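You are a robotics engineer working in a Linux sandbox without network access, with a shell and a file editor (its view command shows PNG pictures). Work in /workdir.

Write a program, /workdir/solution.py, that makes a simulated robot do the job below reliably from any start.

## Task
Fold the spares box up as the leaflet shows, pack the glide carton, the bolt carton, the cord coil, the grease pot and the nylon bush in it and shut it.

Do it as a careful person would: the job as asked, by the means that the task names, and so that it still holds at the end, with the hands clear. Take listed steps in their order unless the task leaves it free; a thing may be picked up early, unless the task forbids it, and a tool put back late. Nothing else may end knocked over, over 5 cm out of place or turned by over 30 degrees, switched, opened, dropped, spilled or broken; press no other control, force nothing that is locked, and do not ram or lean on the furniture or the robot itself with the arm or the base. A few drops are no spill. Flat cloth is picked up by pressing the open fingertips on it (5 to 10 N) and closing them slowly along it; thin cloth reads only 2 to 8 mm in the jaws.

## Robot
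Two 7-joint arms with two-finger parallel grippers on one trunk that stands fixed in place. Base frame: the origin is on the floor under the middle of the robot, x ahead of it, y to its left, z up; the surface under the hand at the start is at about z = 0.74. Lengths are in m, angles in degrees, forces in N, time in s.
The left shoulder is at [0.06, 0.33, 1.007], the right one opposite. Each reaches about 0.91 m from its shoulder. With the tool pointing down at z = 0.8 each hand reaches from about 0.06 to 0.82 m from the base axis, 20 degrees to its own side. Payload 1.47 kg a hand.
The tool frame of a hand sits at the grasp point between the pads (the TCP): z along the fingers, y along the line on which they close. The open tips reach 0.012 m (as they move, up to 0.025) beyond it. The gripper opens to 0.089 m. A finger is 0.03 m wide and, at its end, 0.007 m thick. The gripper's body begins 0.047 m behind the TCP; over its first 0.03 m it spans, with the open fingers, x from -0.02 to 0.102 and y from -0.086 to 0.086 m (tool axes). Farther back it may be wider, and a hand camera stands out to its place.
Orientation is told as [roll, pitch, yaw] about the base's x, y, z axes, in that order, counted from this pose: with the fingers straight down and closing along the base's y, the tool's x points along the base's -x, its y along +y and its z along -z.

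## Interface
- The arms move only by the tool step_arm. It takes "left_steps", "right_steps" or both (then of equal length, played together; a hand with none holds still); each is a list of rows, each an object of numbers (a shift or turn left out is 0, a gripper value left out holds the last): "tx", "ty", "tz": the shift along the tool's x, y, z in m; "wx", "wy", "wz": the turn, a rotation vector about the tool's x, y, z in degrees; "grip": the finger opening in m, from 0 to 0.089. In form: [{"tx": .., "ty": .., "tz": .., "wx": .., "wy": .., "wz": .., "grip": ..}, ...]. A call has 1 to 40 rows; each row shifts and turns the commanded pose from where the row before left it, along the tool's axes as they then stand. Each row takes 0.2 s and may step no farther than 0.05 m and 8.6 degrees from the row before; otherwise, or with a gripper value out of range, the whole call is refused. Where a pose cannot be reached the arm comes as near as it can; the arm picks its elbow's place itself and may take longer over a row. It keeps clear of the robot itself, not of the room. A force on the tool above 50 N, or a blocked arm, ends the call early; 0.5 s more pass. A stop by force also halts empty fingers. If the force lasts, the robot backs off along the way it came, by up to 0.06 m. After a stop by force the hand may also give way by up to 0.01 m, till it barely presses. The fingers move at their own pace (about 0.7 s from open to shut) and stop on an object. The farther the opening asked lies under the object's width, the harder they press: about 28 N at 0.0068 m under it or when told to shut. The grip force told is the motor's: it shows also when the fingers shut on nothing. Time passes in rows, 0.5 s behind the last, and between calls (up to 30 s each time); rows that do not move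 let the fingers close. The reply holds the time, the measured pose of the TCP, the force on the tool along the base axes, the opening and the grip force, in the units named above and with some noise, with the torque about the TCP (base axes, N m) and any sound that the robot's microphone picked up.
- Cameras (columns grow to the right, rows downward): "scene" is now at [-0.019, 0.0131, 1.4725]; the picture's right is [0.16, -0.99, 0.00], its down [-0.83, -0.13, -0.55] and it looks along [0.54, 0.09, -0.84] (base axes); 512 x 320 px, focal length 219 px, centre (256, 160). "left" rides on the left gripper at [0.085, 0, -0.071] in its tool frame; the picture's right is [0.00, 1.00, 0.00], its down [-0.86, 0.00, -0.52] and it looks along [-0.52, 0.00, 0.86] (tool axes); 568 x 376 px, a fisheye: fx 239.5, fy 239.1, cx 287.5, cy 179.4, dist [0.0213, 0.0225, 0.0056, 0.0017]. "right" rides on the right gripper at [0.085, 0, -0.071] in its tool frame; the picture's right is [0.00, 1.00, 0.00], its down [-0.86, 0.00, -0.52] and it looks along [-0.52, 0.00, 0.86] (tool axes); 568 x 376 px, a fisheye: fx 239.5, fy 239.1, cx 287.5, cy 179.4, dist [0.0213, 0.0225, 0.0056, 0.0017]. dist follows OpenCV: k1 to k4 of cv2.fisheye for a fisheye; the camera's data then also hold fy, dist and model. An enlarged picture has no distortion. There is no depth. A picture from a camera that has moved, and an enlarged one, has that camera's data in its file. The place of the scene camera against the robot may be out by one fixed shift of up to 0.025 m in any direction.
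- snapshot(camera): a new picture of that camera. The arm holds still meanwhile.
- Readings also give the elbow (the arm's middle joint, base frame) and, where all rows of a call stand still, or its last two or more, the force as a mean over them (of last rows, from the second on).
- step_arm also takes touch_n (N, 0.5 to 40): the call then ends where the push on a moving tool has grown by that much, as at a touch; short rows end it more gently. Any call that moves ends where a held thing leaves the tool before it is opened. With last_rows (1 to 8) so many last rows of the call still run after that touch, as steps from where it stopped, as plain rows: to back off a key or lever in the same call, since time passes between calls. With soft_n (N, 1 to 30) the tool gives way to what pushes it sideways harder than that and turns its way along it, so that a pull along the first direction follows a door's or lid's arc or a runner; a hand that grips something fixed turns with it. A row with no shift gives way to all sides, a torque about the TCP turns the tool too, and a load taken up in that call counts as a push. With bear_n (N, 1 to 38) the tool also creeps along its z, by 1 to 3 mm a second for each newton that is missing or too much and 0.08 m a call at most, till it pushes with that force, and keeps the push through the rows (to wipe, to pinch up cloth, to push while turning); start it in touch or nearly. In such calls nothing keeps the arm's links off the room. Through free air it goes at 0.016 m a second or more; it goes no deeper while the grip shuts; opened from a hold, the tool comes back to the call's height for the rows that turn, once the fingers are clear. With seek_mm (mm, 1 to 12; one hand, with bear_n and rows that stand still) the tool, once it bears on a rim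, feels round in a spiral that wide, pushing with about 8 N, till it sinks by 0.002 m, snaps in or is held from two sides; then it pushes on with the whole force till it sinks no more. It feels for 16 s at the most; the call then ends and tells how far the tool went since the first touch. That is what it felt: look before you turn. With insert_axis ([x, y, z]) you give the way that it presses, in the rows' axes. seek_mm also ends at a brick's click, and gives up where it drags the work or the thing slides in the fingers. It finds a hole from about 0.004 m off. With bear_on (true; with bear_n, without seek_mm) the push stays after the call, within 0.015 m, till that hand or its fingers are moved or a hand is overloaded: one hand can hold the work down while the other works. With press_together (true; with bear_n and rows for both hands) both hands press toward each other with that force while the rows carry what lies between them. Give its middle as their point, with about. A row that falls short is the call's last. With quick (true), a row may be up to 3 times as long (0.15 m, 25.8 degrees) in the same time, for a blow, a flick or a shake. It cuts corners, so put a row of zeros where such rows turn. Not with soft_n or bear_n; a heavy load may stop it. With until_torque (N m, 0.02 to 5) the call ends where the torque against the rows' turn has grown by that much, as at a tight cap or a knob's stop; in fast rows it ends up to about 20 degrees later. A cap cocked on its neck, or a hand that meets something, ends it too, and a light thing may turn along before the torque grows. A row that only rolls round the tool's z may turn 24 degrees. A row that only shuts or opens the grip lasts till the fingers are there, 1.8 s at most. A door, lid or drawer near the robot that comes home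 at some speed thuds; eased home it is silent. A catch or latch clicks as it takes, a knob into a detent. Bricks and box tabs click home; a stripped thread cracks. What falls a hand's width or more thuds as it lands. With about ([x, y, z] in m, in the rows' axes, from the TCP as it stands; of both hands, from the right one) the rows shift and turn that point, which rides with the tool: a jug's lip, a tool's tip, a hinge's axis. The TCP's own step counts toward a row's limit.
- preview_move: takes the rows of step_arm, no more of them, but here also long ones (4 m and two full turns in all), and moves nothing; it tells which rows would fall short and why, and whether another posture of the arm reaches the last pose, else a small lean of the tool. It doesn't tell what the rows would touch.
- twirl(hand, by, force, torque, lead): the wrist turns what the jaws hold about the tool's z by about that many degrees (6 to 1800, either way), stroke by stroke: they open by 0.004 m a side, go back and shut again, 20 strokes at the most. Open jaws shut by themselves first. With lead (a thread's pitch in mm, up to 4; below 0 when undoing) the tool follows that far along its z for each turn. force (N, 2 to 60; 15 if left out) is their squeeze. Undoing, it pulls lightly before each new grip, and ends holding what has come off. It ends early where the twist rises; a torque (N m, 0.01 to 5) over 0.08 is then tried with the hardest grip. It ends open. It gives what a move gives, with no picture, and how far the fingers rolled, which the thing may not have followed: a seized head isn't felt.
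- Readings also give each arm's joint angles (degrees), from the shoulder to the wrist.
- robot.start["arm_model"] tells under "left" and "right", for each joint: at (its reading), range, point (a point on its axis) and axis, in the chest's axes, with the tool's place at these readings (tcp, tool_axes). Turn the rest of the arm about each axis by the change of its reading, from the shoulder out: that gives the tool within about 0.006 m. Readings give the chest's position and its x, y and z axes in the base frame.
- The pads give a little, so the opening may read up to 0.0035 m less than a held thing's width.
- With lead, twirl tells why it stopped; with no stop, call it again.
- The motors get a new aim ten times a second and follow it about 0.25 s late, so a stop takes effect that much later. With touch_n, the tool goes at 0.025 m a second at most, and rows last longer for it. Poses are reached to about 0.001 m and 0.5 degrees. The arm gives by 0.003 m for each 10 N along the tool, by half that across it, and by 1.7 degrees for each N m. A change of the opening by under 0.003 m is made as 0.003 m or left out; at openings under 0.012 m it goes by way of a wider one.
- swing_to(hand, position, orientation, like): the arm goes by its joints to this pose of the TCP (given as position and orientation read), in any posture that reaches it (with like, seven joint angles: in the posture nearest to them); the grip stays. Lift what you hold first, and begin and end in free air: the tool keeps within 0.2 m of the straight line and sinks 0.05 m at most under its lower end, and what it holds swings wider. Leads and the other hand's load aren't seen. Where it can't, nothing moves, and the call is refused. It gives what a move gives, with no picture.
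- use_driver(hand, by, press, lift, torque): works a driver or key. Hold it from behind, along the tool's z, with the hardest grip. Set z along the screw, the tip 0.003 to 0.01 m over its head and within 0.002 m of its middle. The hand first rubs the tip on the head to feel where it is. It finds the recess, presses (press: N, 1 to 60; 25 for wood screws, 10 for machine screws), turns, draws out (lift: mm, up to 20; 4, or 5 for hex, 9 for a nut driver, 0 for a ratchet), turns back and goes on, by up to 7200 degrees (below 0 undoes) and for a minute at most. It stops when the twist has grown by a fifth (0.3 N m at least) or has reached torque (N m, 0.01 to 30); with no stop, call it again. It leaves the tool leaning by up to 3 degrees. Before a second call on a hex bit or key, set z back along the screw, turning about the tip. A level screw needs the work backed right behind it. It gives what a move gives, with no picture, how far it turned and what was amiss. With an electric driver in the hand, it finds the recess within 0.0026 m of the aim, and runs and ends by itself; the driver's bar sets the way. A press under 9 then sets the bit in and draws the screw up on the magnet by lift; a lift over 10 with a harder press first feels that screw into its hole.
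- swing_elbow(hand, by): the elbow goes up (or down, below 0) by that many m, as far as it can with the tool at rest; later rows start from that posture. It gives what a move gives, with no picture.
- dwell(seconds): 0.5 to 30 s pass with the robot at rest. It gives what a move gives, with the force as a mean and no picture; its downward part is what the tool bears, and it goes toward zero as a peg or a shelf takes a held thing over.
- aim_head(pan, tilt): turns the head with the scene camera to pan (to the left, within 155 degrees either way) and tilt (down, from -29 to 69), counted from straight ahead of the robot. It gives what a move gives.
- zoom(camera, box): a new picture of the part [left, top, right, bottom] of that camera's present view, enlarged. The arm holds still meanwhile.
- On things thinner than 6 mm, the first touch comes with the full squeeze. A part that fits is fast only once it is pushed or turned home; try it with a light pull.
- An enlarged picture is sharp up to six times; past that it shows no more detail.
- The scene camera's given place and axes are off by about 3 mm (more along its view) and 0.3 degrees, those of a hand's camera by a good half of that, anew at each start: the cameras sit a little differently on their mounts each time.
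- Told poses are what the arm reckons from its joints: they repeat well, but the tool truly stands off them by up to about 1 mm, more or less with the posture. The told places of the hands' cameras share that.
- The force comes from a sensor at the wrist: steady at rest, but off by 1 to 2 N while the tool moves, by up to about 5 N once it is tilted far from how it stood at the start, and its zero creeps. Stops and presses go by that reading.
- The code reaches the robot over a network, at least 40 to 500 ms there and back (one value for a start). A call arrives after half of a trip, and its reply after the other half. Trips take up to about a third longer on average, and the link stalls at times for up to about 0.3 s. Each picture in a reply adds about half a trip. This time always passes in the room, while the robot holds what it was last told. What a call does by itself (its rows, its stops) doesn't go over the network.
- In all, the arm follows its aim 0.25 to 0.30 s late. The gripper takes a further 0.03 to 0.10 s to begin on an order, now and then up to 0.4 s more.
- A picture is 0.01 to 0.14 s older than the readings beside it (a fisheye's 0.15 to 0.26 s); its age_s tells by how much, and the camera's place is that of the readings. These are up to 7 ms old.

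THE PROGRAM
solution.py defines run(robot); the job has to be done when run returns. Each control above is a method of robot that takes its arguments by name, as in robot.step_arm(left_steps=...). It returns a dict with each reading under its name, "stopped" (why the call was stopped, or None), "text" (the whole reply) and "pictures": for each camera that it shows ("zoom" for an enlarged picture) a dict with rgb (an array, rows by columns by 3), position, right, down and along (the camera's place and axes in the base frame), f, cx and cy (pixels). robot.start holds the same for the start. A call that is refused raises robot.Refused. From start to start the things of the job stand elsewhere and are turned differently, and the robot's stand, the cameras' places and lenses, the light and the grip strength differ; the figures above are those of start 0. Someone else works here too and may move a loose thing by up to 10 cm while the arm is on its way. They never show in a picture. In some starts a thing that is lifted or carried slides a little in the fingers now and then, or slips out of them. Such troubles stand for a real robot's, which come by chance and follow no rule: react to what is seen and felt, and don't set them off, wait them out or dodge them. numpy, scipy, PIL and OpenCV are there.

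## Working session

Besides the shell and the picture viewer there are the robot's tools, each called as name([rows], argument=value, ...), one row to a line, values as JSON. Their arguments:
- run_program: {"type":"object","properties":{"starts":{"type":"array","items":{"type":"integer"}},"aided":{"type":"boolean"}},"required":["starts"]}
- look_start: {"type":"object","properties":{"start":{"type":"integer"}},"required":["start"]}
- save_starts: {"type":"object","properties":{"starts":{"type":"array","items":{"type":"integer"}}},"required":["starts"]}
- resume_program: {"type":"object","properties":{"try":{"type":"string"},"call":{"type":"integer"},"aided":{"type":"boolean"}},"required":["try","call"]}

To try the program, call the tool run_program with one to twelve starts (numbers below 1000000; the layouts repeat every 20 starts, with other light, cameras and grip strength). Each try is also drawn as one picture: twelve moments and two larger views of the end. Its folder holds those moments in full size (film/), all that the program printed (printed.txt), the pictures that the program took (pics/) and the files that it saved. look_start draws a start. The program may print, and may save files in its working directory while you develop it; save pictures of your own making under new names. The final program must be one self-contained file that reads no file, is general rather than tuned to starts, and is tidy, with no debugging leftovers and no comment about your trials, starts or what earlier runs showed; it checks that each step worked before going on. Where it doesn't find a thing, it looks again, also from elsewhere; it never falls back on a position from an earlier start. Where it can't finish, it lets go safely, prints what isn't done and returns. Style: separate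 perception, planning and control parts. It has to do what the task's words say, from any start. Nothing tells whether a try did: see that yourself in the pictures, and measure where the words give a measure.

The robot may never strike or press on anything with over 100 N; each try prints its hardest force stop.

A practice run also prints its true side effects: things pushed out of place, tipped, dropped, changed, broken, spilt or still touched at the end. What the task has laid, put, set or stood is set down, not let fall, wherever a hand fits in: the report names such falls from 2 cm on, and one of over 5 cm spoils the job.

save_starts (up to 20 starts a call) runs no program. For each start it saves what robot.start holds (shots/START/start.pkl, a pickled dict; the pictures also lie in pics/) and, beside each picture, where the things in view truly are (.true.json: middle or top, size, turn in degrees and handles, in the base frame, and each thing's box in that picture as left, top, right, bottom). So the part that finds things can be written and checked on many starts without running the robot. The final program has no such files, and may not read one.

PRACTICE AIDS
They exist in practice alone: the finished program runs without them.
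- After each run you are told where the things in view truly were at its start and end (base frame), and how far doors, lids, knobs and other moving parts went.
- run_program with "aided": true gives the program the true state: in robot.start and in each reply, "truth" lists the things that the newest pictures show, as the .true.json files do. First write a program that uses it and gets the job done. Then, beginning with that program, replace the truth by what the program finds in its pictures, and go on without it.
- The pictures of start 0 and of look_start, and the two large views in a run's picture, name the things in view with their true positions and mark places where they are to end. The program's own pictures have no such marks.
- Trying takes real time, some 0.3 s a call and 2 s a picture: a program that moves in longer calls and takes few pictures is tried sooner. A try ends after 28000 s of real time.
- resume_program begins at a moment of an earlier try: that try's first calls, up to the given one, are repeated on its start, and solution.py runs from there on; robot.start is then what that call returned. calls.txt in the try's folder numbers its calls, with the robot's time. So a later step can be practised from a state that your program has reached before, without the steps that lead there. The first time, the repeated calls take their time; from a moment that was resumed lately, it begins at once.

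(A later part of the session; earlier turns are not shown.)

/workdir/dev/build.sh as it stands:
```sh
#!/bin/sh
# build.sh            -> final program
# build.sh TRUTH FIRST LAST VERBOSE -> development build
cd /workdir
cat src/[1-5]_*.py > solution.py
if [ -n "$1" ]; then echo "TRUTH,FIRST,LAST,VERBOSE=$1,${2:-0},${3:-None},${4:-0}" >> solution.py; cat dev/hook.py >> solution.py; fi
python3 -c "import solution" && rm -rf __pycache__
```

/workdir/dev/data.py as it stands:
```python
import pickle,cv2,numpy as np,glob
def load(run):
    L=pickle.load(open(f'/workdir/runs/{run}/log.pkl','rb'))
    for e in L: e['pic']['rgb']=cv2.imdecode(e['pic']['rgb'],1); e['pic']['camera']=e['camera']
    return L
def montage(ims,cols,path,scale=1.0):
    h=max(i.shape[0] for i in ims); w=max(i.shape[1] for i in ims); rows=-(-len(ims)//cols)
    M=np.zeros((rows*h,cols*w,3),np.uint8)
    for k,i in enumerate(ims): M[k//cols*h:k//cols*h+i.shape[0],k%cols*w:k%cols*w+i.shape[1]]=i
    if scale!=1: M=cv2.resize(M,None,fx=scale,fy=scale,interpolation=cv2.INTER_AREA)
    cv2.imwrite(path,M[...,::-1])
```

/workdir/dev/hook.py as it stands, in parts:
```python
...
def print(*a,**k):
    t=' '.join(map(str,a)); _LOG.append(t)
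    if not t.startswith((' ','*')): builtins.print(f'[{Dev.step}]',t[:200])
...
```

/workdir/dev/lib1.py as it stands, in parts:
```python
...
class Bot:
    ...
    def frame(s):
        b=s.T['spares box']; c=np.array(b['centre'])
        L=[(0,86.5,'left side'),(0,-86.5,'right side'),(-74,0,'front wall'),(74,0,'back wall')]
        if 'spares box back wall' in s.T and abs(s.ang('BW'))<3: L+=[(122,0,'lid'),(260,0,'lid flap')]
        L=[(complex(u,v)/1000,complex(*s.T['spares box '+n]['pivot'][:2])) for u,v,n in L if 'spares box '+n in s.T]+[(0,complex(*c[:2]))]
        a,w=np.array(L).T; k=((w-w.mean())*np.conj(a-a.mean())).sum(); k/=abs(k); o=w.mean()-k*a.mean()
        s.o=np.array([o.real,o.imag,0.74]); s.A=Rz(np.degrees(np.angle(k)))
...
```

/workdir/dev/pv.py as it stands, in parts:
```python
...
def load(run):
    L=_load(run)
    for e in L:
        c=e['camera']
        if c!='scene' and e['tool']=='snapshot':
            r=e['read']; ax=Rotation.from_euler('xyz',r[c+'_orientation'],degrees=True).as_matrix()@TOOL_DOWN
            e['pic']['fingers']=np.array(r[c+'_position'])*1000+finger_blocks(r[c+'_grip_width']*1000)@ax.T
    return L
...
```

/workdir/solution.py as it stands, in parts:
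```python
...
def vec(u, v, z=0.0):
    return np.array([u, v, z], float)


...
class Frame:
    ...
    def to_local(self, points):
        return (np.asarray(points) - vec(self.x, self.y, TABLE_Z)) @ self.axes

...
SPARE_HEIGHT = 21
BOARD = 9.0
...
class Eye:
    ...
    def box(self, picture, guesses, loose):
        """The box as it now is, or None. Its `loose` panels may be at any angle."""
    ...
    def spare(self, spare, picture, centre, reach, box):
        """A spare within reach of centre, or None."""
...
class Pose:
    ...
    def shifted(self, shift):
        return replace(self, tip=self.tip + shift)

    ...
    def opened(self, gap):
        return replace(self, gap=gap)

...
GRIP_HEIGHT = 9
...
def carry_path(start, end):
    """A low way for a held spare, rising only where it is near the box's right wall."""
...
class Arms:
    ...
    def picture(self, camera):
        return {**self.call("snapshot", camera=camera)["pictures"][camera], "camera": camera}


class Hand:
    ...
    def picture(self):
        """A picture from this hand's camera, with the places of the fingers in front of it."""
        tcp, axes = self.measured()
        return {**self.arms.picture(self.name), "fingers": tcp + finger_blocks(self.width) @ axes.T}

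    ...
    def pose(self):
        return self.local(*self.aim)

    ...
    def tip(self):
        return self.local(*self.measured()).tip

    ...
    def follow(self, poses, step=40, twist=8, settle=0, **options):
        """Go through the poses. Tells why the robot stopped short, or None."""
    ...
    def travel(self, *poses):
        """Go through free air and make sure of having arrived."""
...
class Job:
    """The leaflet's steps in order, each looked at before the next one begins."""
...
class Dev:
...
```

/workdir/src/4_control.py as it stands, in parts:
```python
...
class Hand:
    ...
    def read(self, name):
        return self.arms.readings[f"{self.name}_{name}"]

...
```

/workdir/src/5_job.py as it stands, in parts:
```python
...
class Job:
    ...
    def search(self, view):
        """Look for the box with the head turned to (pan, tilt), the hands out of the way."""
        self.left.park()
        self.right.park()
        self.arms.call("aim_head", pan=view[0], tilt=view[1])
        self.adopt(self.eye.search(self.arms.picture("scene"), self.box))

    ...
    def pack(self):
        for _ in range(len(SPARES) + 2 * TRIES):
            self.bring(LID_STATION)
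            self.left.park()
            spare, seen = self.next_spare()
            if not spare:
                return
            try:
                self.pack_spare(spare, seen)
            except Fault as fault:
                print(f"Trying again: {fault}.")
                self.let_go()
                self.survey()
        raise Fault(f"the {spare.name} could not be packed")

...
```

View /workdir/runs/056_start8/film.png

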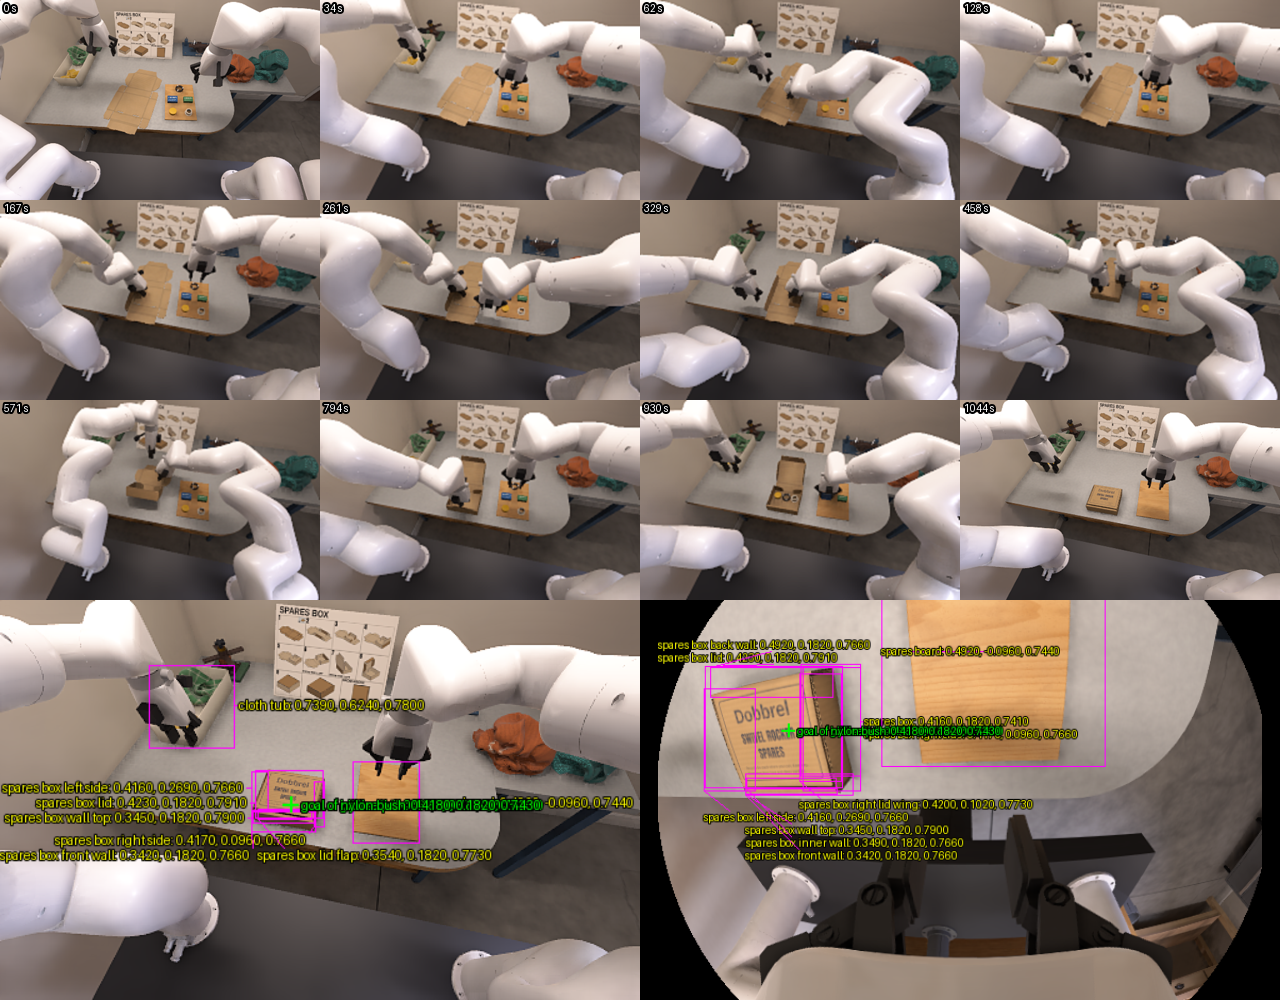

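```bash
cd /workdir && cp -r src /workdir/dev/src_056; for s in 8; do awk '/\* pack/{p=1} p' runs/056_start$s/log.txt | cut -c1-140; done; ls runs/056_start8 runs/056_start8/film
```

```text
* pack the spares
  see grease pot 20 [ -10.4 -236.4    9. ] err [0. 0. 0.]
  see grease pot 20 [ -10.4 -236.4    9. ] err [0. 0. 0.]
    mv 321 R[ -10.3 -237.1   38.2] F[0.1 0.1 0. ] w55.6/0N
    mv 322 R[ -10.3 -236.6   17.7] F[ 0.1 -0.1 -0.6] w55.6/0N
    mv 323 R[ -10.3 -236.6   17.5] F[ 0.1  0.1 -0.4] w41.6/27N
  grip (35,) R[ -10.3 -236.6   17.5] F[ 0.1  0.1 -0.4] w41.6/27N
    mv 326 R[24.9 51.  41.7] F[-0.2 -0.1  0.1] w41.6/26N
    mv 329 R[24.7 51.4 11.2] F[0.2 0.3 0.5] w47.9/0N
  grip (48,) R[24.7 51.4 11.2] F[0.2 0.3 0.5] w47.9/0N
    mv 330 R[25.1 51.  68.1] F[ 0.1 -0.2  0.2] w47.9/0N
  see grease pot 80 [23.9 53.1  2.8] err [-1.1  1.4 -0.2]
  see cord coil 20 None err None
Trying again: the cord coil is not where it was.
  [339 852s] (416.7,182.1,-0.0) LS90 RS90 LFE90 RFE90 LBE95 RBE96 FW89 WT90 IW90 BW40 LW95 RW95 FL59 ag0.97
     truth (417.2,180.8,0.3) LS89 RS91 LFE90 RFE90 LBE95 RBE94 FW89 WT89 IW90 BW40 LW94 RW94 FL58
  see grease pot 80 [24.  53.   2.8] err [-1.3  1.1 -0.2]
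  see cord coil 20 [ 145.5 -298.     9. ] err [1. 2. 0.]
  see cord coil 20 [ 142.5 -299.     9. ] err [-2.  1.  0.]
    mv 349 R[ 142.7 -298.9   37.1] F[-0.   0.2 -0.1] w66.1/0N
    mv 350 R[ 142.9 -299.3   17.4] F[-0.2  0.3  0. ] w66.1/0N
    mv 351 R[ 142.6 -299.3   17.6] F[-0.1 -0.  -0.4] w50.8/27N
  grip (45,) R[ 142.6 -299.3   17.6] F[-0.1 -0.  -0.4] w50.8/27N
    mv 354 R[25.   0.  41.5] F[0.3 0.9 0.4] w50.8/27N
    mv 357 R[25.2 -0.2  8.5] F[0.2 0.  0.8] w58.1/0N
  grip (58,) R[25.2 -0.2  8.5] F[0.2 0.  0.8] w58.1/0N
    mv 358 R[25.2 -0.6 68.8] F[-0.   0.3  0.4] w58.1/0N
  see grease pot 80 [24.  53.   2.8] err [-1.3  1.1 -0.2]
  see cord coil 80 [24.   0.   2.8] err [-1.3  0.1 -0.2]
  see nylon bush 20 [  -7.5 -326.1    9. ] err [0. 0. 0.]
  see nylon bush 20 [  -7.5 -326.1    9. ] err [0. 0. 0.]
    mv 367 R[  -7.9 -325.6   38.4] F[-0.2 -0.  -0.2] w47.9/0N
    mv 368 R[  -7.9 -325.9   17.9] F[-0.2 -0.1 -0.1] w47.9/0N
    mv 369 R[  -7.8 -325.8   17. ] F[-0.2 -0.2 -0.2] w33.9/28N
  grip (27,) R[  -7.8 -325.8   17. ] F[-0.2 -0.2 -0.2] w33.9/28N
    mv 372 R[ 24.8 -50.2  42. ] F[0.2 0.  0.2] w33.9/27N
    mv 375 R[ 25.  -50.5   9.9] F[0.2 0.  0.3] w39.9/0N
  grip (40,) R[ 25.  -50.5   9.9] F[0.2 0.  0.3] w39.9/0N
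    mv 376 R[ 24.9 -51.   67.3] F[ 0.1 -0.2 -0.3] w39.9/0N
  see grease pot 80 [24.  53.   2.8] err [-1.3  1.1 -0.2]
  see cord coil 80 [24.   0.   2.8] err [-1.3  0.1 -0.2]
  see nylon bush 80 [ 24.  -50.    2.8] err [-1.3  0.1 -0.2]
  see glide carton 20 [  74.5 -233.1    9. ] err [0. 0. 0.]
  see glide carton 20 [  73.5 -232.1    9. ] err [-1.  1.  0.]
    mv 385 R[  73.1 -231.4   38.4] F[-0.3 -0.  -0.3] w73.8/0N
    mv 386 R[  73.2 -231.4   18.1] F[-0.5 -0.2 -0.1] w73.8/0N
    mv 387 R[  73.4 -231.7   18.1] F[-0.4 -0.2 -0.4] w59.2/26N
  grip (53,) R[  73.4 -231.7   18.1] F[-0.4 -0.2 -0.4] w59.2/26N
    mv 390 R[-29.9  36.9  42.3] F[ 0.1 -0.2 -0.1] w59.2/26N
    mv 393 R[-29.5  37.    8.3] F[ 0.1 -0.1  1.1] w66.1/0N
  grip (66,) R[-29.5  37.    8.3] F[ 0.1 -0.1  1.1] w66.1/0N
    mv 394 R[-29.4  36.9  69.1] F[ 0.2 -0.2 -0.2] w66.1/0N
  see grease pot 80 [25.  53.   2.8] err [-0.3  0.1 -0.2]
  see cord coil 80 [24.   1.   2.8] err [-1.3  1.1 -0.2]
  see nylon bush 80 [ 24.  -50.    2.8] err [-1.3  0.1 -0.2]
  see glide carton 80 [-29.   38.    2.8] err [-0.3  1.1 -0.2]
  see bolt carton 20 [  76.5 -325.1    9. ] err [-1.  1.  0.]
  see bolt carton 20 [  76.5 -325.1    9. ] err [-1.  1.  0.]
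    mv 403 R[  77.2 -324.1   37.3] F[-0.1 -0.1  0. ] w69.3/0N
    mv 404 R[  76.5 -324.    17.4] F[0.1 0.2 0. ] w69.3/0N
    mv 405 R[  76.6 -324.    17.8] F[ 0.1  0.3 -0.8] w54.9/27N
  grip (48,) R[  76.6 -324.    17.8] F[ 0.1  0.3 -0.8] w54.9/27N
    mv 408 R[-30.3 -38.6  41.2] F[0.1 0.  0.3] w54.9/28N
    mv 411 R[-29.5 -39.2   8.3] F[0.3 0.2 0.9] w61.2/0N
  grip (61,) R[-29.5 -39.2   8.3] F[0.3 0.2 0.9] w61.2/0N
    mv 412 R[-29.7 -39.2  68. ] F[ 0.2 -0.1  0.2] w61.2/0N
  see grease pot 80 [25.  53.   2.8] err [-0.3  0.1 -0.2]
  see cord coil 80 [25.   0.   2.8] err [-0.3  0.1 -0.2]
  see nylon bush 80 [ 25.  -50.    2.8] err [-0.3  0.1 -0.2]
  see glide carton 80 [-29.   38.    2.8] err [-0.3  1.1 -0.2]
  see bolt carton 80 [-30.  -38.    2.8] err [-1.3  0.1 -0.2]
* shut the lid
    mv 417 R[-73.9 -69.9  62.8] F[ 0.1  0.4 -0.6] w0.0/20N
    mv 419 R[-73.9 -69.6  51.6] F[-1.7 -2.3  7.2] w0.0/21N
    mv 420 R[-73.7 -69.6  51.2] F[-2.2 -4.5 13.2] w0.0/20N
    mv 421 R[-73.6 -69.5  51.1] F[-1.5 -4.1 15.9] w0.0/20N
    mv 422 R[-73.6 -69.4  51. ] F[-1.9 -4.5 17.8] w0.0/20N
    mv 423 R[-73.4 -69.4  50.9] F[-2.1 -3.3 18.7] w0.0/20N
    mv 425 L[ 91.5  -0.2 165.4] F[ 0.7  0.2 -0.2] w0.0/23N
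    mv 426 L[ 16.2   0.  126.3] F[1.  0.8 1.1] w0.0/23N
    mv 427 L[28.5 -0.2 81.4] F[ 0.8 -0.6  1.7] w0.0/22N
    mv 428 R[-78.7 -75.6  50.1] F[-0.5 -0.3  0.6] w0.0/20N
    mv 430 R[-105.5    0.1   68.5] F[-0.   0.4 -0.1] w0.0/20N
    mv 431 R[-76.3   0.3  55.8] F[-2.8 -0.  -0.1] w0.0/22N
    mv 432 L[23.7  0.3 67.8] F[3.2 0.3 4.8] w0.0/22N
    mv 433 R[-100.8   -0.1   58.1] F[0.4 0.3 0. ] w0.0/20N
    mv 434 L[20.   0.  53.9] F[ 1.2 -0.1  1.5] w0.0/23N
    mv 435 L[19.8 -0.5 83.6] F[ 0.3 -0.1  0. ] w0.0/22N
    mv 436 R[-110.1  -60.   117.9] F[ 0.1  0.2 -0.1] w0.0/20N
  swing right [38.70000000000002, 0, 0, 110, 0, 70, 42.6] [35.2, -5.3, 0.9, 121.6, 0.7, 63.9, 36.2]
  [440 1038s] (415.3,182.9,-0.1) LS90 RS90 LFE90 RFE90 LBE90 RBE90 FW90 WT90 IW90 BW87 LID92 LW90 RW90 FL90 ag0.99
     truth (416.0,182.2,-0.1) LS89 RS91 LFE90 RFE90 LBE91 RBE92 FW89 WT89 IW90 BW87 LID91 LW94 RW94 FL88
The box is folded, packed and shut.
robot time 1043.5 calls 441 pics 62 real 1672
runs/056_start8:
calls.txt
film
film.png
log.pkl
log.txt
pics
printed.txt
solution.py

runs/056_start8/film:
00_0s.png
01_34s.png
02_62s.png
03_128s.png
04_167s.png
05_261s.png
06_329s.png
07_458s.png
08_571s.png
09_794s.png
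10_930s.png
11_1044s.png
```

```bash
cd /workdir && for s in 8 5 11 10 0 4 6 7 9 12; do echo "== $s: $(grep -c STOP runs/056_start$s/log.txt) stops; $(grep -c -i 'trying' runs/056_start$s/log.txt) retries"; grep -E "STOP|heard" runs/056_start$s/log.txt | cut -c1-110; awk '/\* pack/{p=1} /\* shut/{p=0} p' runs/056_start$s/log.txt | grep " 80 " | tail -5 | sed 's/ err.*//; s/  see //; s/ 80 //' | tr -s ' ' | tr '\n' ';'; echo; grep -E "grip \((48|58|40|66|61)," runs/056_start$s/log.txt | sed 's/.*R\[//; s/\] F.*//' | awk '{printf "%s ", $NF}'; echo; done
```

```text
== 8: 0 stops; 1 retries
   170 ['heard: click, click']
grease pot[25. 53. 2.8];cord coil[25. 0. 2.8];nylon bush[ 25. -50. 2.8];glide carton[-29. 38. 2.8];bolt carton[-30. -38. 2.8];
11.2 8.5 9.9 8.3 17.8 8.3 
== 5: 0 stops; 0 retries
   165 ['heard: click, click']
grease pot[24.4 49.8 2.8];cord coil[25. -0.2 2.8];nylon bush[ 24.6 -51.2 2.8];glide carton[-29.7 36.3 2.8];bolt carton[-29.3 -39.7 2.8];
10.4 10.5 9.9 8. 18.3 10.2 
== 11: 0 stops; 0 retries
   165 ['heard: click, click']
grease pot[24.1 51.9 2.8];cord coil[25. -0.1 2.8];nylon bush[ 24.9 -52.1 2.8];glide carton[-29.9 37.1 2.8];bolt carton[-30.1 -39.9 2.8];
9.9 8.2 10.5 9.2 17.7 9.4 
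== 10: 0 stops; 1 retries
   166 ['heard: click, click']
grease pot[23.9 51.6 2.8];cord coil[24. 0.6 2.8];nylon bush[ 24.1 -52.4 2.8];glide carton[-30.4 37.5 2.8];bolt carton[-30.7 -39.5 2.8];
10. 8.4 9.9 10.7 18.2 10.6 
== 0: 0 stops; 0 retries
   172 ['heard: click, click']
grease pot[23.9 50. 2.8];cord coil[24. 0. 2.8];nylon bush[ 24.1 -53. 2.8];glide carton[-31.1 37. 2.8];bolt carton[-30.9 -41. 2.8];
10. 8.1 9.7 8.8 17.8 8.5 
== 4: 0 stops; 0 retries
   166 ['heard: click, click']
grease pot[24.1 51. 2.8];cord coil[25. -0. 2.8];nylon bush[ 23.9 -50. 2.8];glide carton[-28.9 36.1 2.8];bolt carton[-30.1 -39.9 2.8];
11.4 9.4 11.1 8.3 17.9 9.1 
== 6: 0 stops; 0 retries
   164 ['heard: click, click']
grease pot[25. 49. 2.8];cord coil[24. -1. 2.8];nylon bush[ 24. -52. 2.8];glide carton[-30. 36. 2.8];bolt carton[-31. -40. 2.8];
10.8 8.4 10.9 8.9 17.3 9.2 
== 7: 0 stops; 0 retries
   166 ['heard: click, click']
grease pot[24.8 49.1 2.8];cord coil[26. -2.9 2.8];nylon bush[ 25.3 -51.9 2.8];glide carton[-30.2 36.9 2.8];bolt carton[-29.8 -41.1 2.8];
10.4 10.2 10.6 9.1 17.7 8.8 
== 9: 0 stops; 0 retries
   167 ['heard: click, click']
grease pot[24.9 51.1 2.8];cord coil[25. 0.1 2.8];nylon bush[ 25.1 -49.9 2.8];glide carton[-29.1 37.9 2.8];bolt carton[-29.9 -39.1 2.8];
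10.9 9.1 9.6 9.2 17.7 9.8 
== 12: 0 stops; 0 retries
   162 ['heard: click, click']
grease pot[24. 51. 2.8];cord coil[24. 1. 2.8];nylon bush[ 24. -50. 2.8];glide carton[-31. 39. 2.8];bolt carton[-30. -39. 2.8];
10.5 9.6 10.5 10.3 17.1 9. 
```

```bash
cd /workdir && python3 - <<'EOF'
import re,glob
for s in (8,5,11,10,0,4,6,7,9,12):
    L=open(f'runs/056_start{s}/log.txt').read().split('\n')
    step='';cnt={};ags=[];last=''
    for l in L:
        if l.startswith('*'): step=l[2:]
        m=re.search(r' ag([\d.]+)',l)
        if m: cnt[step]=cnt.get(step,0)+1; ags.append(float(m.group(1)))
    tr=[l for l in L if 'truth' in l]
    print(s,list(cnt.values()),'min ag',min(ags),tr[-2][11:])
    i=[k for k,l in enumerate(L) if l.startswith('* shut')][0]
    print('    ',' | '.join(re.sub(r'.*F\[','',l).split(']')[0].strip() for l in L[i:] if ' mv ' in l)[-200:])
EOF
```

```text
8 [1, 1, 2, 1, 1, 1, 1, 1, 1, 1, 1, 1, 1, 1] min ag 0.74 (417.2,180.8,0.3) LS89 RS91 LFE90 RFE90 LBE95 RBE94 FW89 WT89 IW90 BW40 LW94 RW94 FL58
     .9 -4.5 17.8 | -2.1 -3.3 18.7 | 0.7  0.2 -0.2 | 1.  0.8 1.1 | 0.8 -0.6  1.7 | -0.5 -0.3  0.6 | -0.   0.4 -0.1 | -2.8 -0.  -0.1 | 3.2 0.3 4.8 | 0.4 0.3 0. | 1.2 -0.1  1.5 | 0.3 -0.1  0. | 0.1  0.2 -0.1
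5 [1, 1, 2, 1, 1, 1, 1, 1, 1, 1, 1, 1, 1] min ag 0.85 (418.2,180.8,0.3) LS89 RS91 LFE90 RFE90 LBE98 RBE95 FW89 WT89 IW90 BW40 LW94 RW94 FL59
     -2.2 18.3 | -1.4 -2.9 20. | 0.5 -0.2 -0.1 | 0.4 0.5 1.3 | 0.4 -0.1  1.5 | -0.3  1.5  2.2 | -0.2  0.   0.2 | -2.7  0.   0.3 | 2.2 0.5 3.8 | -0.1  0.1  0.6 | 0.4 -0.   1.4 | -0.3 -0.1 -0.3 | 0.1 0.2 0.1
11 [1, 1, 2, 1, 1, 1, 1, 1, 1, 1, 1, 1, 1] min ag 0.83 (418.4,184.0,0.0) LS89 RS91 LFE90 RFE90 LBE96 RBE95 FW89 WT89 IW90 BW40 LW95 RW96 FL59
     -1.4 -4.1 15.8 | -1.9 -4.3 19. | 0.6  0.4 -0.4 | 1.3 0.4 0.2 | 0.4 0.2 1.5 | 0.2  0.1 -0.1 | -0.4  0.2 -0.3 | -2.7 -0.2 -0.3 | 2.9 0.8 4. | 0.2  0.4 -0.1 | 0.6 0.1 1.5 | 0.2  0.3 -0.3 | -0.2  0.3 -0.5
10 [1, 1, 2, 1, 1, 1, 1, 1, 1, 1, 1, 1, 1, 1] min ag 0.76 (417.8,182.2,1.0) LS89 RS91 LFE90 RFE90 LBE98 RBE97 FW89 WT89 IW90 BW40 LW95 RW95 FL58
     .8 18.5 | -1.3 -2.6 20.3 | 0.2  0.3 -0.1 | 0.2 -0.1  1.2 | 0.2 -0.5  1.7 | 0.4 0.4 1.2 | -0.1  0.4  0.5 | -2.2  0.   0.1 | 2.7 -0.   4.5 | 0.4  0.4 -0.1 | 0.8 -0.3  2. | -0.2  0.1  0.4 | 0.7  0.1 -0.3
0 [1, 1, 2, 1, 1, 1, 1, 1, 1, 1, 1, 1, 1] min ag 0.69 (420.3,183.0,0.0) LS89 RS91 LFE90 RFE90 LBE97 RBE94 FW89 WT89 IW90 BW40 LW95 RW95 FL58
     .4 -2.4 18.3 | -1.7 -2.8 20.2 | 0.6  0.1 -0.2 | 1.4 -0.3  1. | 1.  1.2 1.2 | -0.6  0.8  1.6 | 0.4 -0.5 -0.1 | -2.3 -0.6  0.1 | 2.7 0.6 4.5 | 0.  -0.2 -0.1 | 1.  0.  2.1 | 0.1 -0.1  0.2 | 0.6 -0.8  0.1
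4 [1, 1, 2, 1, 1, 1, 1, 1, 1, 1, 1, 1, 1] min ag 0.85 (418.8,181.8,0.3) LS89 RS91 LFE90 RFE90 LBE94 RBE97 FW89 WT89 IW90 BW40 LW94 RW94 FL58
     8 -3.4 18. | -2.2 -4.  20. | 0.3  0.1 -0.4 | 0.7 0.5 0.6 | 0.2 0.1 1.3 | -0.7  0.5  0.8 | 0.   0.2 -0.1 | -2.8  0.2 -0.3 | 2.4 -0.   3.8 | -0.1 -0.3 -0.3 | 0.6 0.2 1.8 | -0.2 -0.3 -0.5 | 0.   0.1 -0.5
6 [1, 1, 2, 1, 1, 1, 1, 1, 1, 1, 1, 1, 1] min ag 0.66 (418.7,181.3,0.2) LS89 RS91 LFE90 RFE90 LBE95 RBE96 FW89 WT89 IW90 BW40 LW96 RW95 FL57
      | -2.1 -3.4 16.2 | -2.3 -4.1 19.6 | 0.3 0.3 0. | 0.5 0.2 1.3 | 0.5 0.7 1.8 | 0.  0.  0.2 | -0.5  0.1 -0.2 | -2.9 -0.3  0.2 | 3.  -0.9  3.7 | 0.  0.  0.2 | 0.9 0.  1.7 | -0.   0.2  0.2 | -0.1 -0.1  0.
7 [1, 1, 2, 1, 1, 1, 1, 1, 1, 1, 1, 1, 1] min ag 0.84 (418.4,180.2,-0.3) LS89 RS91 LFE90 RFE90 LBE92 RBE95 FW89 WT89 IW90 BW40 LW96 RW93 FL56
     3.5 15.2 | -2.3 -4.7 19. | 0.7  0.3 -0.2 | 1.4 -0.2  0.5 | 0.4 -0.4  1.5 | -0.1 -0.2 -0.4 | -0.1 -0.   0. | -2.6 -0.2  0.4 | 3.  0.  5.2 | 0.  -0.1  0.6 | 1.  -0.2  1.8 | 0.3 -0.1 -0.3 | 0.  -0.1  0.2
9 [1, 1, 2, 1, 1, 1, 1, 1, 1, 1, 1, 1, 1] min ag 0.79 (418.2,183.0,0.0) LS89 RS91 LFE90 RFE90 LBE94 RBE93 FW89 WT89 IW90 BW40 LW96 RW94 FL57
     18.3 | -1.3 -1.3 19.2 | 0.6 -0.4 -0.2 | 1.2 0.2 0.5 | 0.  -0.7  1.5 | -0.3  1.4  2.1 | -0.   0.3 -0.2 | -2.8  0.6 -0.1 | 3.9 -1.8  5.9 | -0.   0.2 -0.2 | 0.4 -0.4  0.6 | 0.  -0.7 -0.3 | -0.1  0.1 -0.4
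12 [1, 1, 2, 1, 1, 1, 1, 1, 1, 1, 1, 1, 1] min ag 0.82 (417.7,180.7,0.6) LS89 RS91 LFE90 RFE90 LBE96 RBE94 FW89 WT90 IW90 BW40 LW95 RW96 FL57
     -4.2 17.7 | -1.4 -2.5 18.6 | 0.5 0.1 0. | 0.8 0.3 0.8 | 0.4 -0.8  1.4 | -0.4  0.9  0.6 | 0.1  0.  -0.3 | -3.  -0.7 -0.3 | 3.6 -0.2  6.3 | -0.2 -0.2 -0.2 | 0.9 -0.1  1.4 | 0.3 -0.3  0. | -0.2 -0.  -0.4
```

```bash
cd /workdir && python3 - <<'EOF'
import sys; sys.path.insert(0,'dev'); from ed import sub
sub(3,'''# Heights of the fingertips: a held spare passes just over the others, or over a wall.
OVER_SPARES = BOARD + SPARE_HEIGHT + GRIP_HEIGHT + 8
OVER_WALL = 68
''','''# How far a spare can sag in the fingers and still be held.
SAG = SPARE_HEIGHT - GRIP_HEIGHT
# Heights of the fingertips: a held spare passes just over the others, or over a wall.
OVER_SPARES = BOARD + SPARE_HEIGHT + GRIP_HEIGHT + SAG + 2
OVER_WALL = WALL_HEIGHT + GRIP_HEIGHT + SAG + 2
''')
sub(1,"CARD = 2.8\n","CARD = 2.8\nWALL_HEIGHT = 51.0\n")
sub(5,"pose.tip[2] + 10:","pose.tip[2] + SAG + 2:")
EOF
cat > dev/drop.py <<'EOF'

_sd=Job.set_down
def set_down(self,spare,pose):
    todo=DROPS.get(spare.name.split()[-1] if 'carton' not in spare.name else spare.name.split()[0],[])
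    if todo:
        v=todo.pop(0); R=self.right; pose=pose.opened(R.gap); path=carry_path(R.pose,pose)
        u=pose.tip[0]
        if isinstance(v,tuple): u,v=v
        R.travel(*path[:-1],path[-1].shifted(vec(u-pose.tip[0],v-pose.tip[1])))
        g=R.gap; R.follow([R.pose.opened(spare.length+3)],settle=1); R.follow([R.pose.opened(g)],settle=3)
        self.arms.picture('right'); t=Dev.last.get(spare.name)
        print('DROP',spare.name,(u,v),t and (self.box.frame.to_local(np.array(t['centre'])*1000),t['yaw'],t.get('tilt')))
    return _sd(self,spare,pose)
Job.set_down=set_down
EOF
grep -n -B3 -A1 "pack the spares" runs/056_start4/log.txt | cut -c1-130; grep -n -B3 "pack the spares" runs/056_start6/log.txt | cut -c1-130
sh dev/build.sh "(418.8,181.8,0.3,{'LS':90,'RS':90,'LFE':90,'RFE':90,'LBE':95,'RBE':95,'FW':90,'WT':90,'IW':90,'BW':40,'LW':94,'RW':94,'FL':58},False)" 12 13 2 && (echo "DROPS={'pot':[-130,-20],'coil':[-130,-30],'bush':[-130,-60],'glide':[-135,0],'bolt':[-135,-55]}"; cat dev/drop.py) >> solution.py
```

```text
249-    mv 304 L[-69.7   0.5 152.8] F[ 0.2  0.1 -0.3] w0.0/22N
250-  [306 790s] (418.1,181.7,0.1) LS90 RS90 LFE90 RFE90 LBE93 RBE98 FW90 WT90 IW90 BW40 LW97 RW96 FL57 ag0.98
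251-     truth (418.8,181.8,0.3) LS89 RS91 LFE90 RFE90 LBE94 RBE97 FW89 WT89 IW90 BW40 LW94 RW94 FL58
252:* pack the spares
253-  see grease pot 20 [ -17.6 -245.6    9. ] err [ 0. -1.  0.]
244-    mv 299 L[-68.5  -0.5 153.1] F[ 0.2  0.6 -0.1] w0.0/19N
245-  [301 797s] (417.9,181.3,-0.0) LS90 RS90 LFE90 RFE90 LBE96 RBE98 FW89 WT90 IW90 BW40 LW97 RW97 FL58 ag0.99
246-     truth (418.7,181.3,0.2) LS89 RS91 LFE90 RFE90 LBE95 RBE96 FW89 WT89 IW90 BW40 LW96 RW95 FL57
247:* pack the spares
```

```bash
cd /workdir && sed -i 's/range(len(SPARES) + 2 \* TRIES)/range(len(SPARES) + 3 * TRIES)/' solution.py src/5_job.py
```

```text
(no output)
```

resume_program(try="056_start4", call=306, aided=true)

```text
start 4: the program ran to its end; ended at 1226 s after 213 calls; force stops 0; side effects: grease pot was dropped, not set down; grease pot was let fall 6 cm into its place; picture: runs/057_start4/film.png
truly, at the start (base frame, m): spares box middle [0.482, 0.2, 0.741], turned -108.0 degrees; glide carton middle [0.485, -0.057, 0.759], turned -86.0 degrees; spares box inside top [0.483, 0.199, 0.743], turned -108.0 degrees; bolt carton middle [0.492, -0.15, 0.759], turned -86.0 degrees; cord coil middle [0.573, -0.096, 0.758], turned -86.0 degrees; grease pot middle [0.401, -0.063, 0.759], turned -86.0 degrees; nylon bush middle [0.407, -0.153, 0.759], turned -86.0 degrees; spares board middle [0.489, -0.102, 0.744], turned -86.0 degrees; spares box front wall middle [0.388, 0.23, 0.741], turned to -0.0 degrees (shut 90.0, open 0.0); spares box wall top middle [0.362, 0.238, 0.741], turned to -0.0 degrees (shut 90.0, open 0.0); spares box right side middle [0.448, 0.095, 0.741], turned to 0.0 degrees (shut 90.0, open 0.0); spares box right front ear middle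 [0.353, 0.125, 0.741], turned to -0.0 degrees (shut 90.0, open 0.0); spares box inner wall middle [0.336, 0.246, 0.741], turned to 0.0 degrees (shut 90.0, open 0.0); spares box back wall middle [0.575, 0.17, 0.741], turned to -0.0 degrees (shut 90.0, open 0.0); spares box left side middle [0.515, 0.305, 0.741], turned to 0.0 degrees (shut 90.0, open 0.0); spares box left front ear middle [0.42, 0.336, 0.741], turned to -0.0 degrees (shut 90.0, open 0.0)
truly, at the end (base frame, m): spares box middle [0.419, 0.182, 0.741], turned -90.0 degrees; glide carton middle [0.485, -0.057, 0.759], turned -86.0 degrees; spares box inside top [0.421, 0.182, 0.743], turned -90.0 degrees; bolt carton middle [0.492, -0.15, 0.759], turned -86.0 degrees; cord coil middle [0.573, -0.096, 0.758], turned -86.0 degrees; grease pot middle [0.449, 0.049, 0.761], turned -82.0 degrees; nylon bush middle [0.407, -0.153, 0.759], turned -86.0 degrees; spares board middle [0.489, -0.102, 0.744], turned -86.0 degrees; spares box left side middle [0.418, 0.268, 0.766], turned to 89.1 degrees (shut 90.0, open 0.0); spares box right side middle [0.419, 0.096, 0.766], turned to 91.0 degrees (shut 90.0, open 0.0); spares box left lid wing middle [0.572, 0.263, 0.833], turned to 94.2 degrees (shut 90.0, open 0.0); spares box right lid wing middle [0.573, 0.102, 0.833], turned to 94.5 degrees (shut 90.0, open 0.0); spares box left back ear middle [0.488, 0.242, 0.766], turned to 93.5 degrees (shut 90.0, open 0.0); spares box right back ear middle [0.487, 0.123, 0.765], turned to 96.8 degrees (shut 90.0, open 0.0); spares box wall top middle [0.348, 0.181, 0.79], turned to 89.2 degrees (shut 90.0, open 0.0); spares box inner wall middle [0.352, 0.181, 0.766], turned to 89.9 degrees (shut 90.0, open 0.0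)
truly, parts that move: spares box front wall turns from 90 (shut) to 0 (open) degrees: -0 at the start, -0 to 91.4 on the way, 89.4 at the end; spares box wall top turns from 90 (shut) to 0 (open) degrees: -0 at the start, -0 to 97.4 on the way, 89.2 at the end; spares box right side turns from 90 (shut) to 0 (open) degrees: 0 at the start, 0 to 131.6 on the way, 91 at the end; spares box right front ear turns from 90 (shut) to 0 (open) degrees: -0 at the start, -0 to 162 on the way, 89.6 at the end; spares box inner wall turns from 90 (shut) to 0 (open) degrees: 0 at the start, 0 to 108.9 on the way, 89.9 at the end; spares box back wall turns from 90 (shut) to 0 (open) degrees: -0 at the start, -1.1 to 90.7 on the way, 40.5 at the end; spares box left side turns from 90 (shut) to 0 (open) degrees: 0 at the start, 0 to 131.9 on the way, 89.1 at the end; spares box left front ear turns from 90 (shut) to 0 (open) degrees: -0 at the start, -0 to 157.4 on the way, 89.6 at the end
[pack the spares] DROP grease pot (np.float64(25.0), -130) (array([  32.7, -130.8,   21. ]), -82.0, 86)
[pack the spares] Trying again: the grease pot has slipped out.
[pack the spares] Trying again: the grease pot is not where it was.
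[pack the spares] Trying again: the grease pot is not where it was.
[pack the spares] Trying again: the grease pot is not where it was.
[pack the spares] Trying again: the grease pot is not where it was.
[pack the spares] Trying again: the grease pot is not where it was.
[pack the spares] Trying again: the grease pot is not where it was.
[pack the spares] Trying again: the grease pot is not where it was.
[pack the spares] Trying again: the grease pot is not where it was.
[pack the spares] Trying again: the grease pot is not where it was.
[pack the spares] Trying again: the grease pot is not where it was.
[pack the spares] Trying again: the grease pot is not where it was.
[pack the spares] Trying again: the grease pot is not where it was.
[pack the spares] Trying again: the grease pot is not where it was.
[pack the spares] Trying again: the grease pot is not where it was.
[pack the spares] Trying again: the grease pot is not where it was.
[pack the spares] Trying again: the grease pot is not where it was.
[pack the spares] Stopped: the grease pot could not be packed.
[pack the spares] Not done: pack the spares.
[pack the spares] robot time 1226.1 calls 213 pics 84 real 573
```

```bash
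cd /workdir && cat dev/pv.py | head -50; python3 - <<'EOF'
import pickle,cv2,numpy as np
L=pickle.load(open('runs/057_start4/log.pkl','rb'))
print([(i,e['by'],e['camera']) for i,e in enumerate(L[:14])])
ims=[cv2.imdecode(e['pic']['rgb'],1) for e in L[:14] if e['camera']=='right']
ims=ims[3:9]
cv2.imwrite('/workdir/dev/m.png',np.vstack([np.hstack(ims[:3]),np.hstack(ims[3:6])])[...,::-1])
print(L[8]['truth'].get('grease pot'))
EOF
```

```text
import sys; sys.path.insert(0,'/workdir/dev')
from data import *
import time
exec(open('/workdir/src/1_model.py').read()+open('/workdir/src/2_perception.py').read()+open('/workdir/src/3_planning.py').read())
np.set_printoptions(precision=2,suppress=True,linewidth=200)
SHORT={'left side':'LS','right side':'RS','left front ear':'LFE','right front ear':'RFE','left back ear':'LBE','right back ear':'RBE','front wall':'FW','wall top':'WT','inner wall':'IW','back wall':'BW','lid':'LID','left lid wing':'LW','right lid wing':'RW','lid flap':'FL'}
def mk(d): return Box(Frame(d['x'],d['y'],d['heading']),{k:(v if abs(v)>2 else 0.0) for k,v in d['angles'].items()},d['reared'])
def err(b,t): return np.array([b.frame.x-t.frame.x,b.frame.y-t.frame.y,b.frame.heading-t.frame.heading])
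def overlay(view,box,k=2,all=False):
    im=cv2.resize(view.picture['rgb'],None,fx=k,fy=k,interpolation=cv2.INTER_CUBIC)
    if all:
        for p in projected_edges(view,box)[1]: cv2.circle(im,tuple(np.round((p+.5)*k-.5).astype(int).tolist()),1,(0,0,255),-1)
    _,_,px,n=silhouette(view,box); m=card_edges(view,px,n,3)
    for p,d in zip(px,m): cv2.circle(im,tuple(np.round((p+.5)*k-.5).astype(int).tolist()),1,(0,255,0) if abs(d)<1.5 else (255,0,0),-1)
    return im
_load=load
def load(run):
    L=_load(run)
    for e in L:
        c=e['camera']
        if c!='scene' and e['tool']=='snapshot':
            r=e['read']; ax=Rotation.from_euler('xyz',r[c+'_orientation'],degrees=True).as_matrix()@TOOL_DOWN
            e['pic']['fingers']=np.array(r[c+'_position'])*1000+finger_blocks(r[c+'_grip_width']*1000)@ax.T
    return L
def tsp(e,sp):
    t=e['truth'].get(sp.name)
    return t and Sighting(Frame(t['centre'][0]*1000,t['centre'][1]*1000,t['yaw']),t['foot_top_z'][0]*1000-TABLE_Z)
def serr(s,t,sp):
    return 'None' if s is None else 'T?' if t is None else f"({s.frame.x-t.frame.x:+.1f},{s.frame.y-t.frame.y:+.1f},{0 if sp.round else wrap(s.frame.heading-t.frame.heading,180):+.0f},b{s.base-t.base:+.0f})"
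def sov(view,sp,s,im=None):
    im=view.picture['rgb'].copy() if im is None else im
    for p in view.project(s.frame.to_base(sp.outline[::3]+Z*(s.base+sp.edge))): cv2.circle(im,tuple(np.round(p).astype(int).tolist()),1,(255,0,255),-1)
    return im
def eye_for(L):
    E=Eye(); C=[e for e in L if e['by']=='calibrate']
    l=[e for e in C if e['camera']=='left']; r=[e for e in C if e['camera']=='right']
    E.calibrate([e['pic'] for e in l],mk(l[0]['guess']),15); E.calibrate([e['pic'] for e in r],mk(r[0]['guess']),1); return E
[(0, 'survey', 'left'), (1, 'next_spare', 'right'), (2, 'find', 'right'), (3, 'take', 'right'), (4, 'take', 'right'), (5, 'set_down', 'right'), (6, 'survey', 'left'), (7, 'next_spare', 'right'), (8, 'find', 'right'), (9, 'find', 'right'), (10, 'take', 'right'), (11, 'survey', 'left'), (12, 'next_spare', 'right'), (13, 'find', 'right')]
{'name': 'grease pot', 'centre': [0.449, 0.049, 0.761], 'size': [0.042, 0.042, 0.021], 'yaw': -82.0, 'tilt': 86, 'foot_top_z': [0.739, 0.783]}
```

View /workdir/dev/m.png

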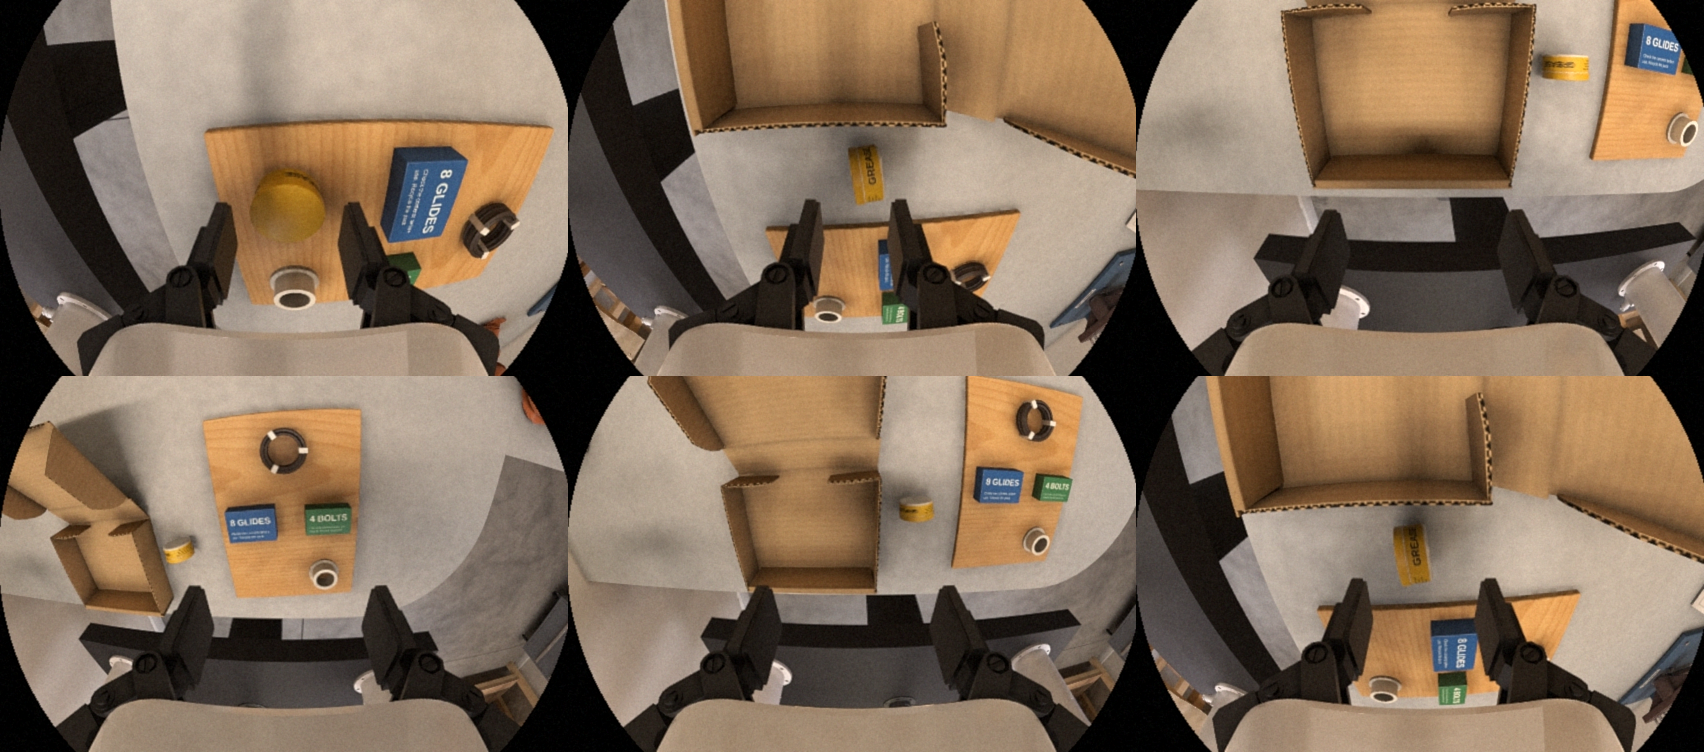

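```bash
cd /workdir; sh dev/build.sh 0 0 None 2 && python3 dev/dry.py | tail -3
```

```text
[shut the lid] The box is folded, packed and shut.
[shut the lid] robot time 842.3000000000429 calls 331 pics 53 real 54
dry clock 842
```

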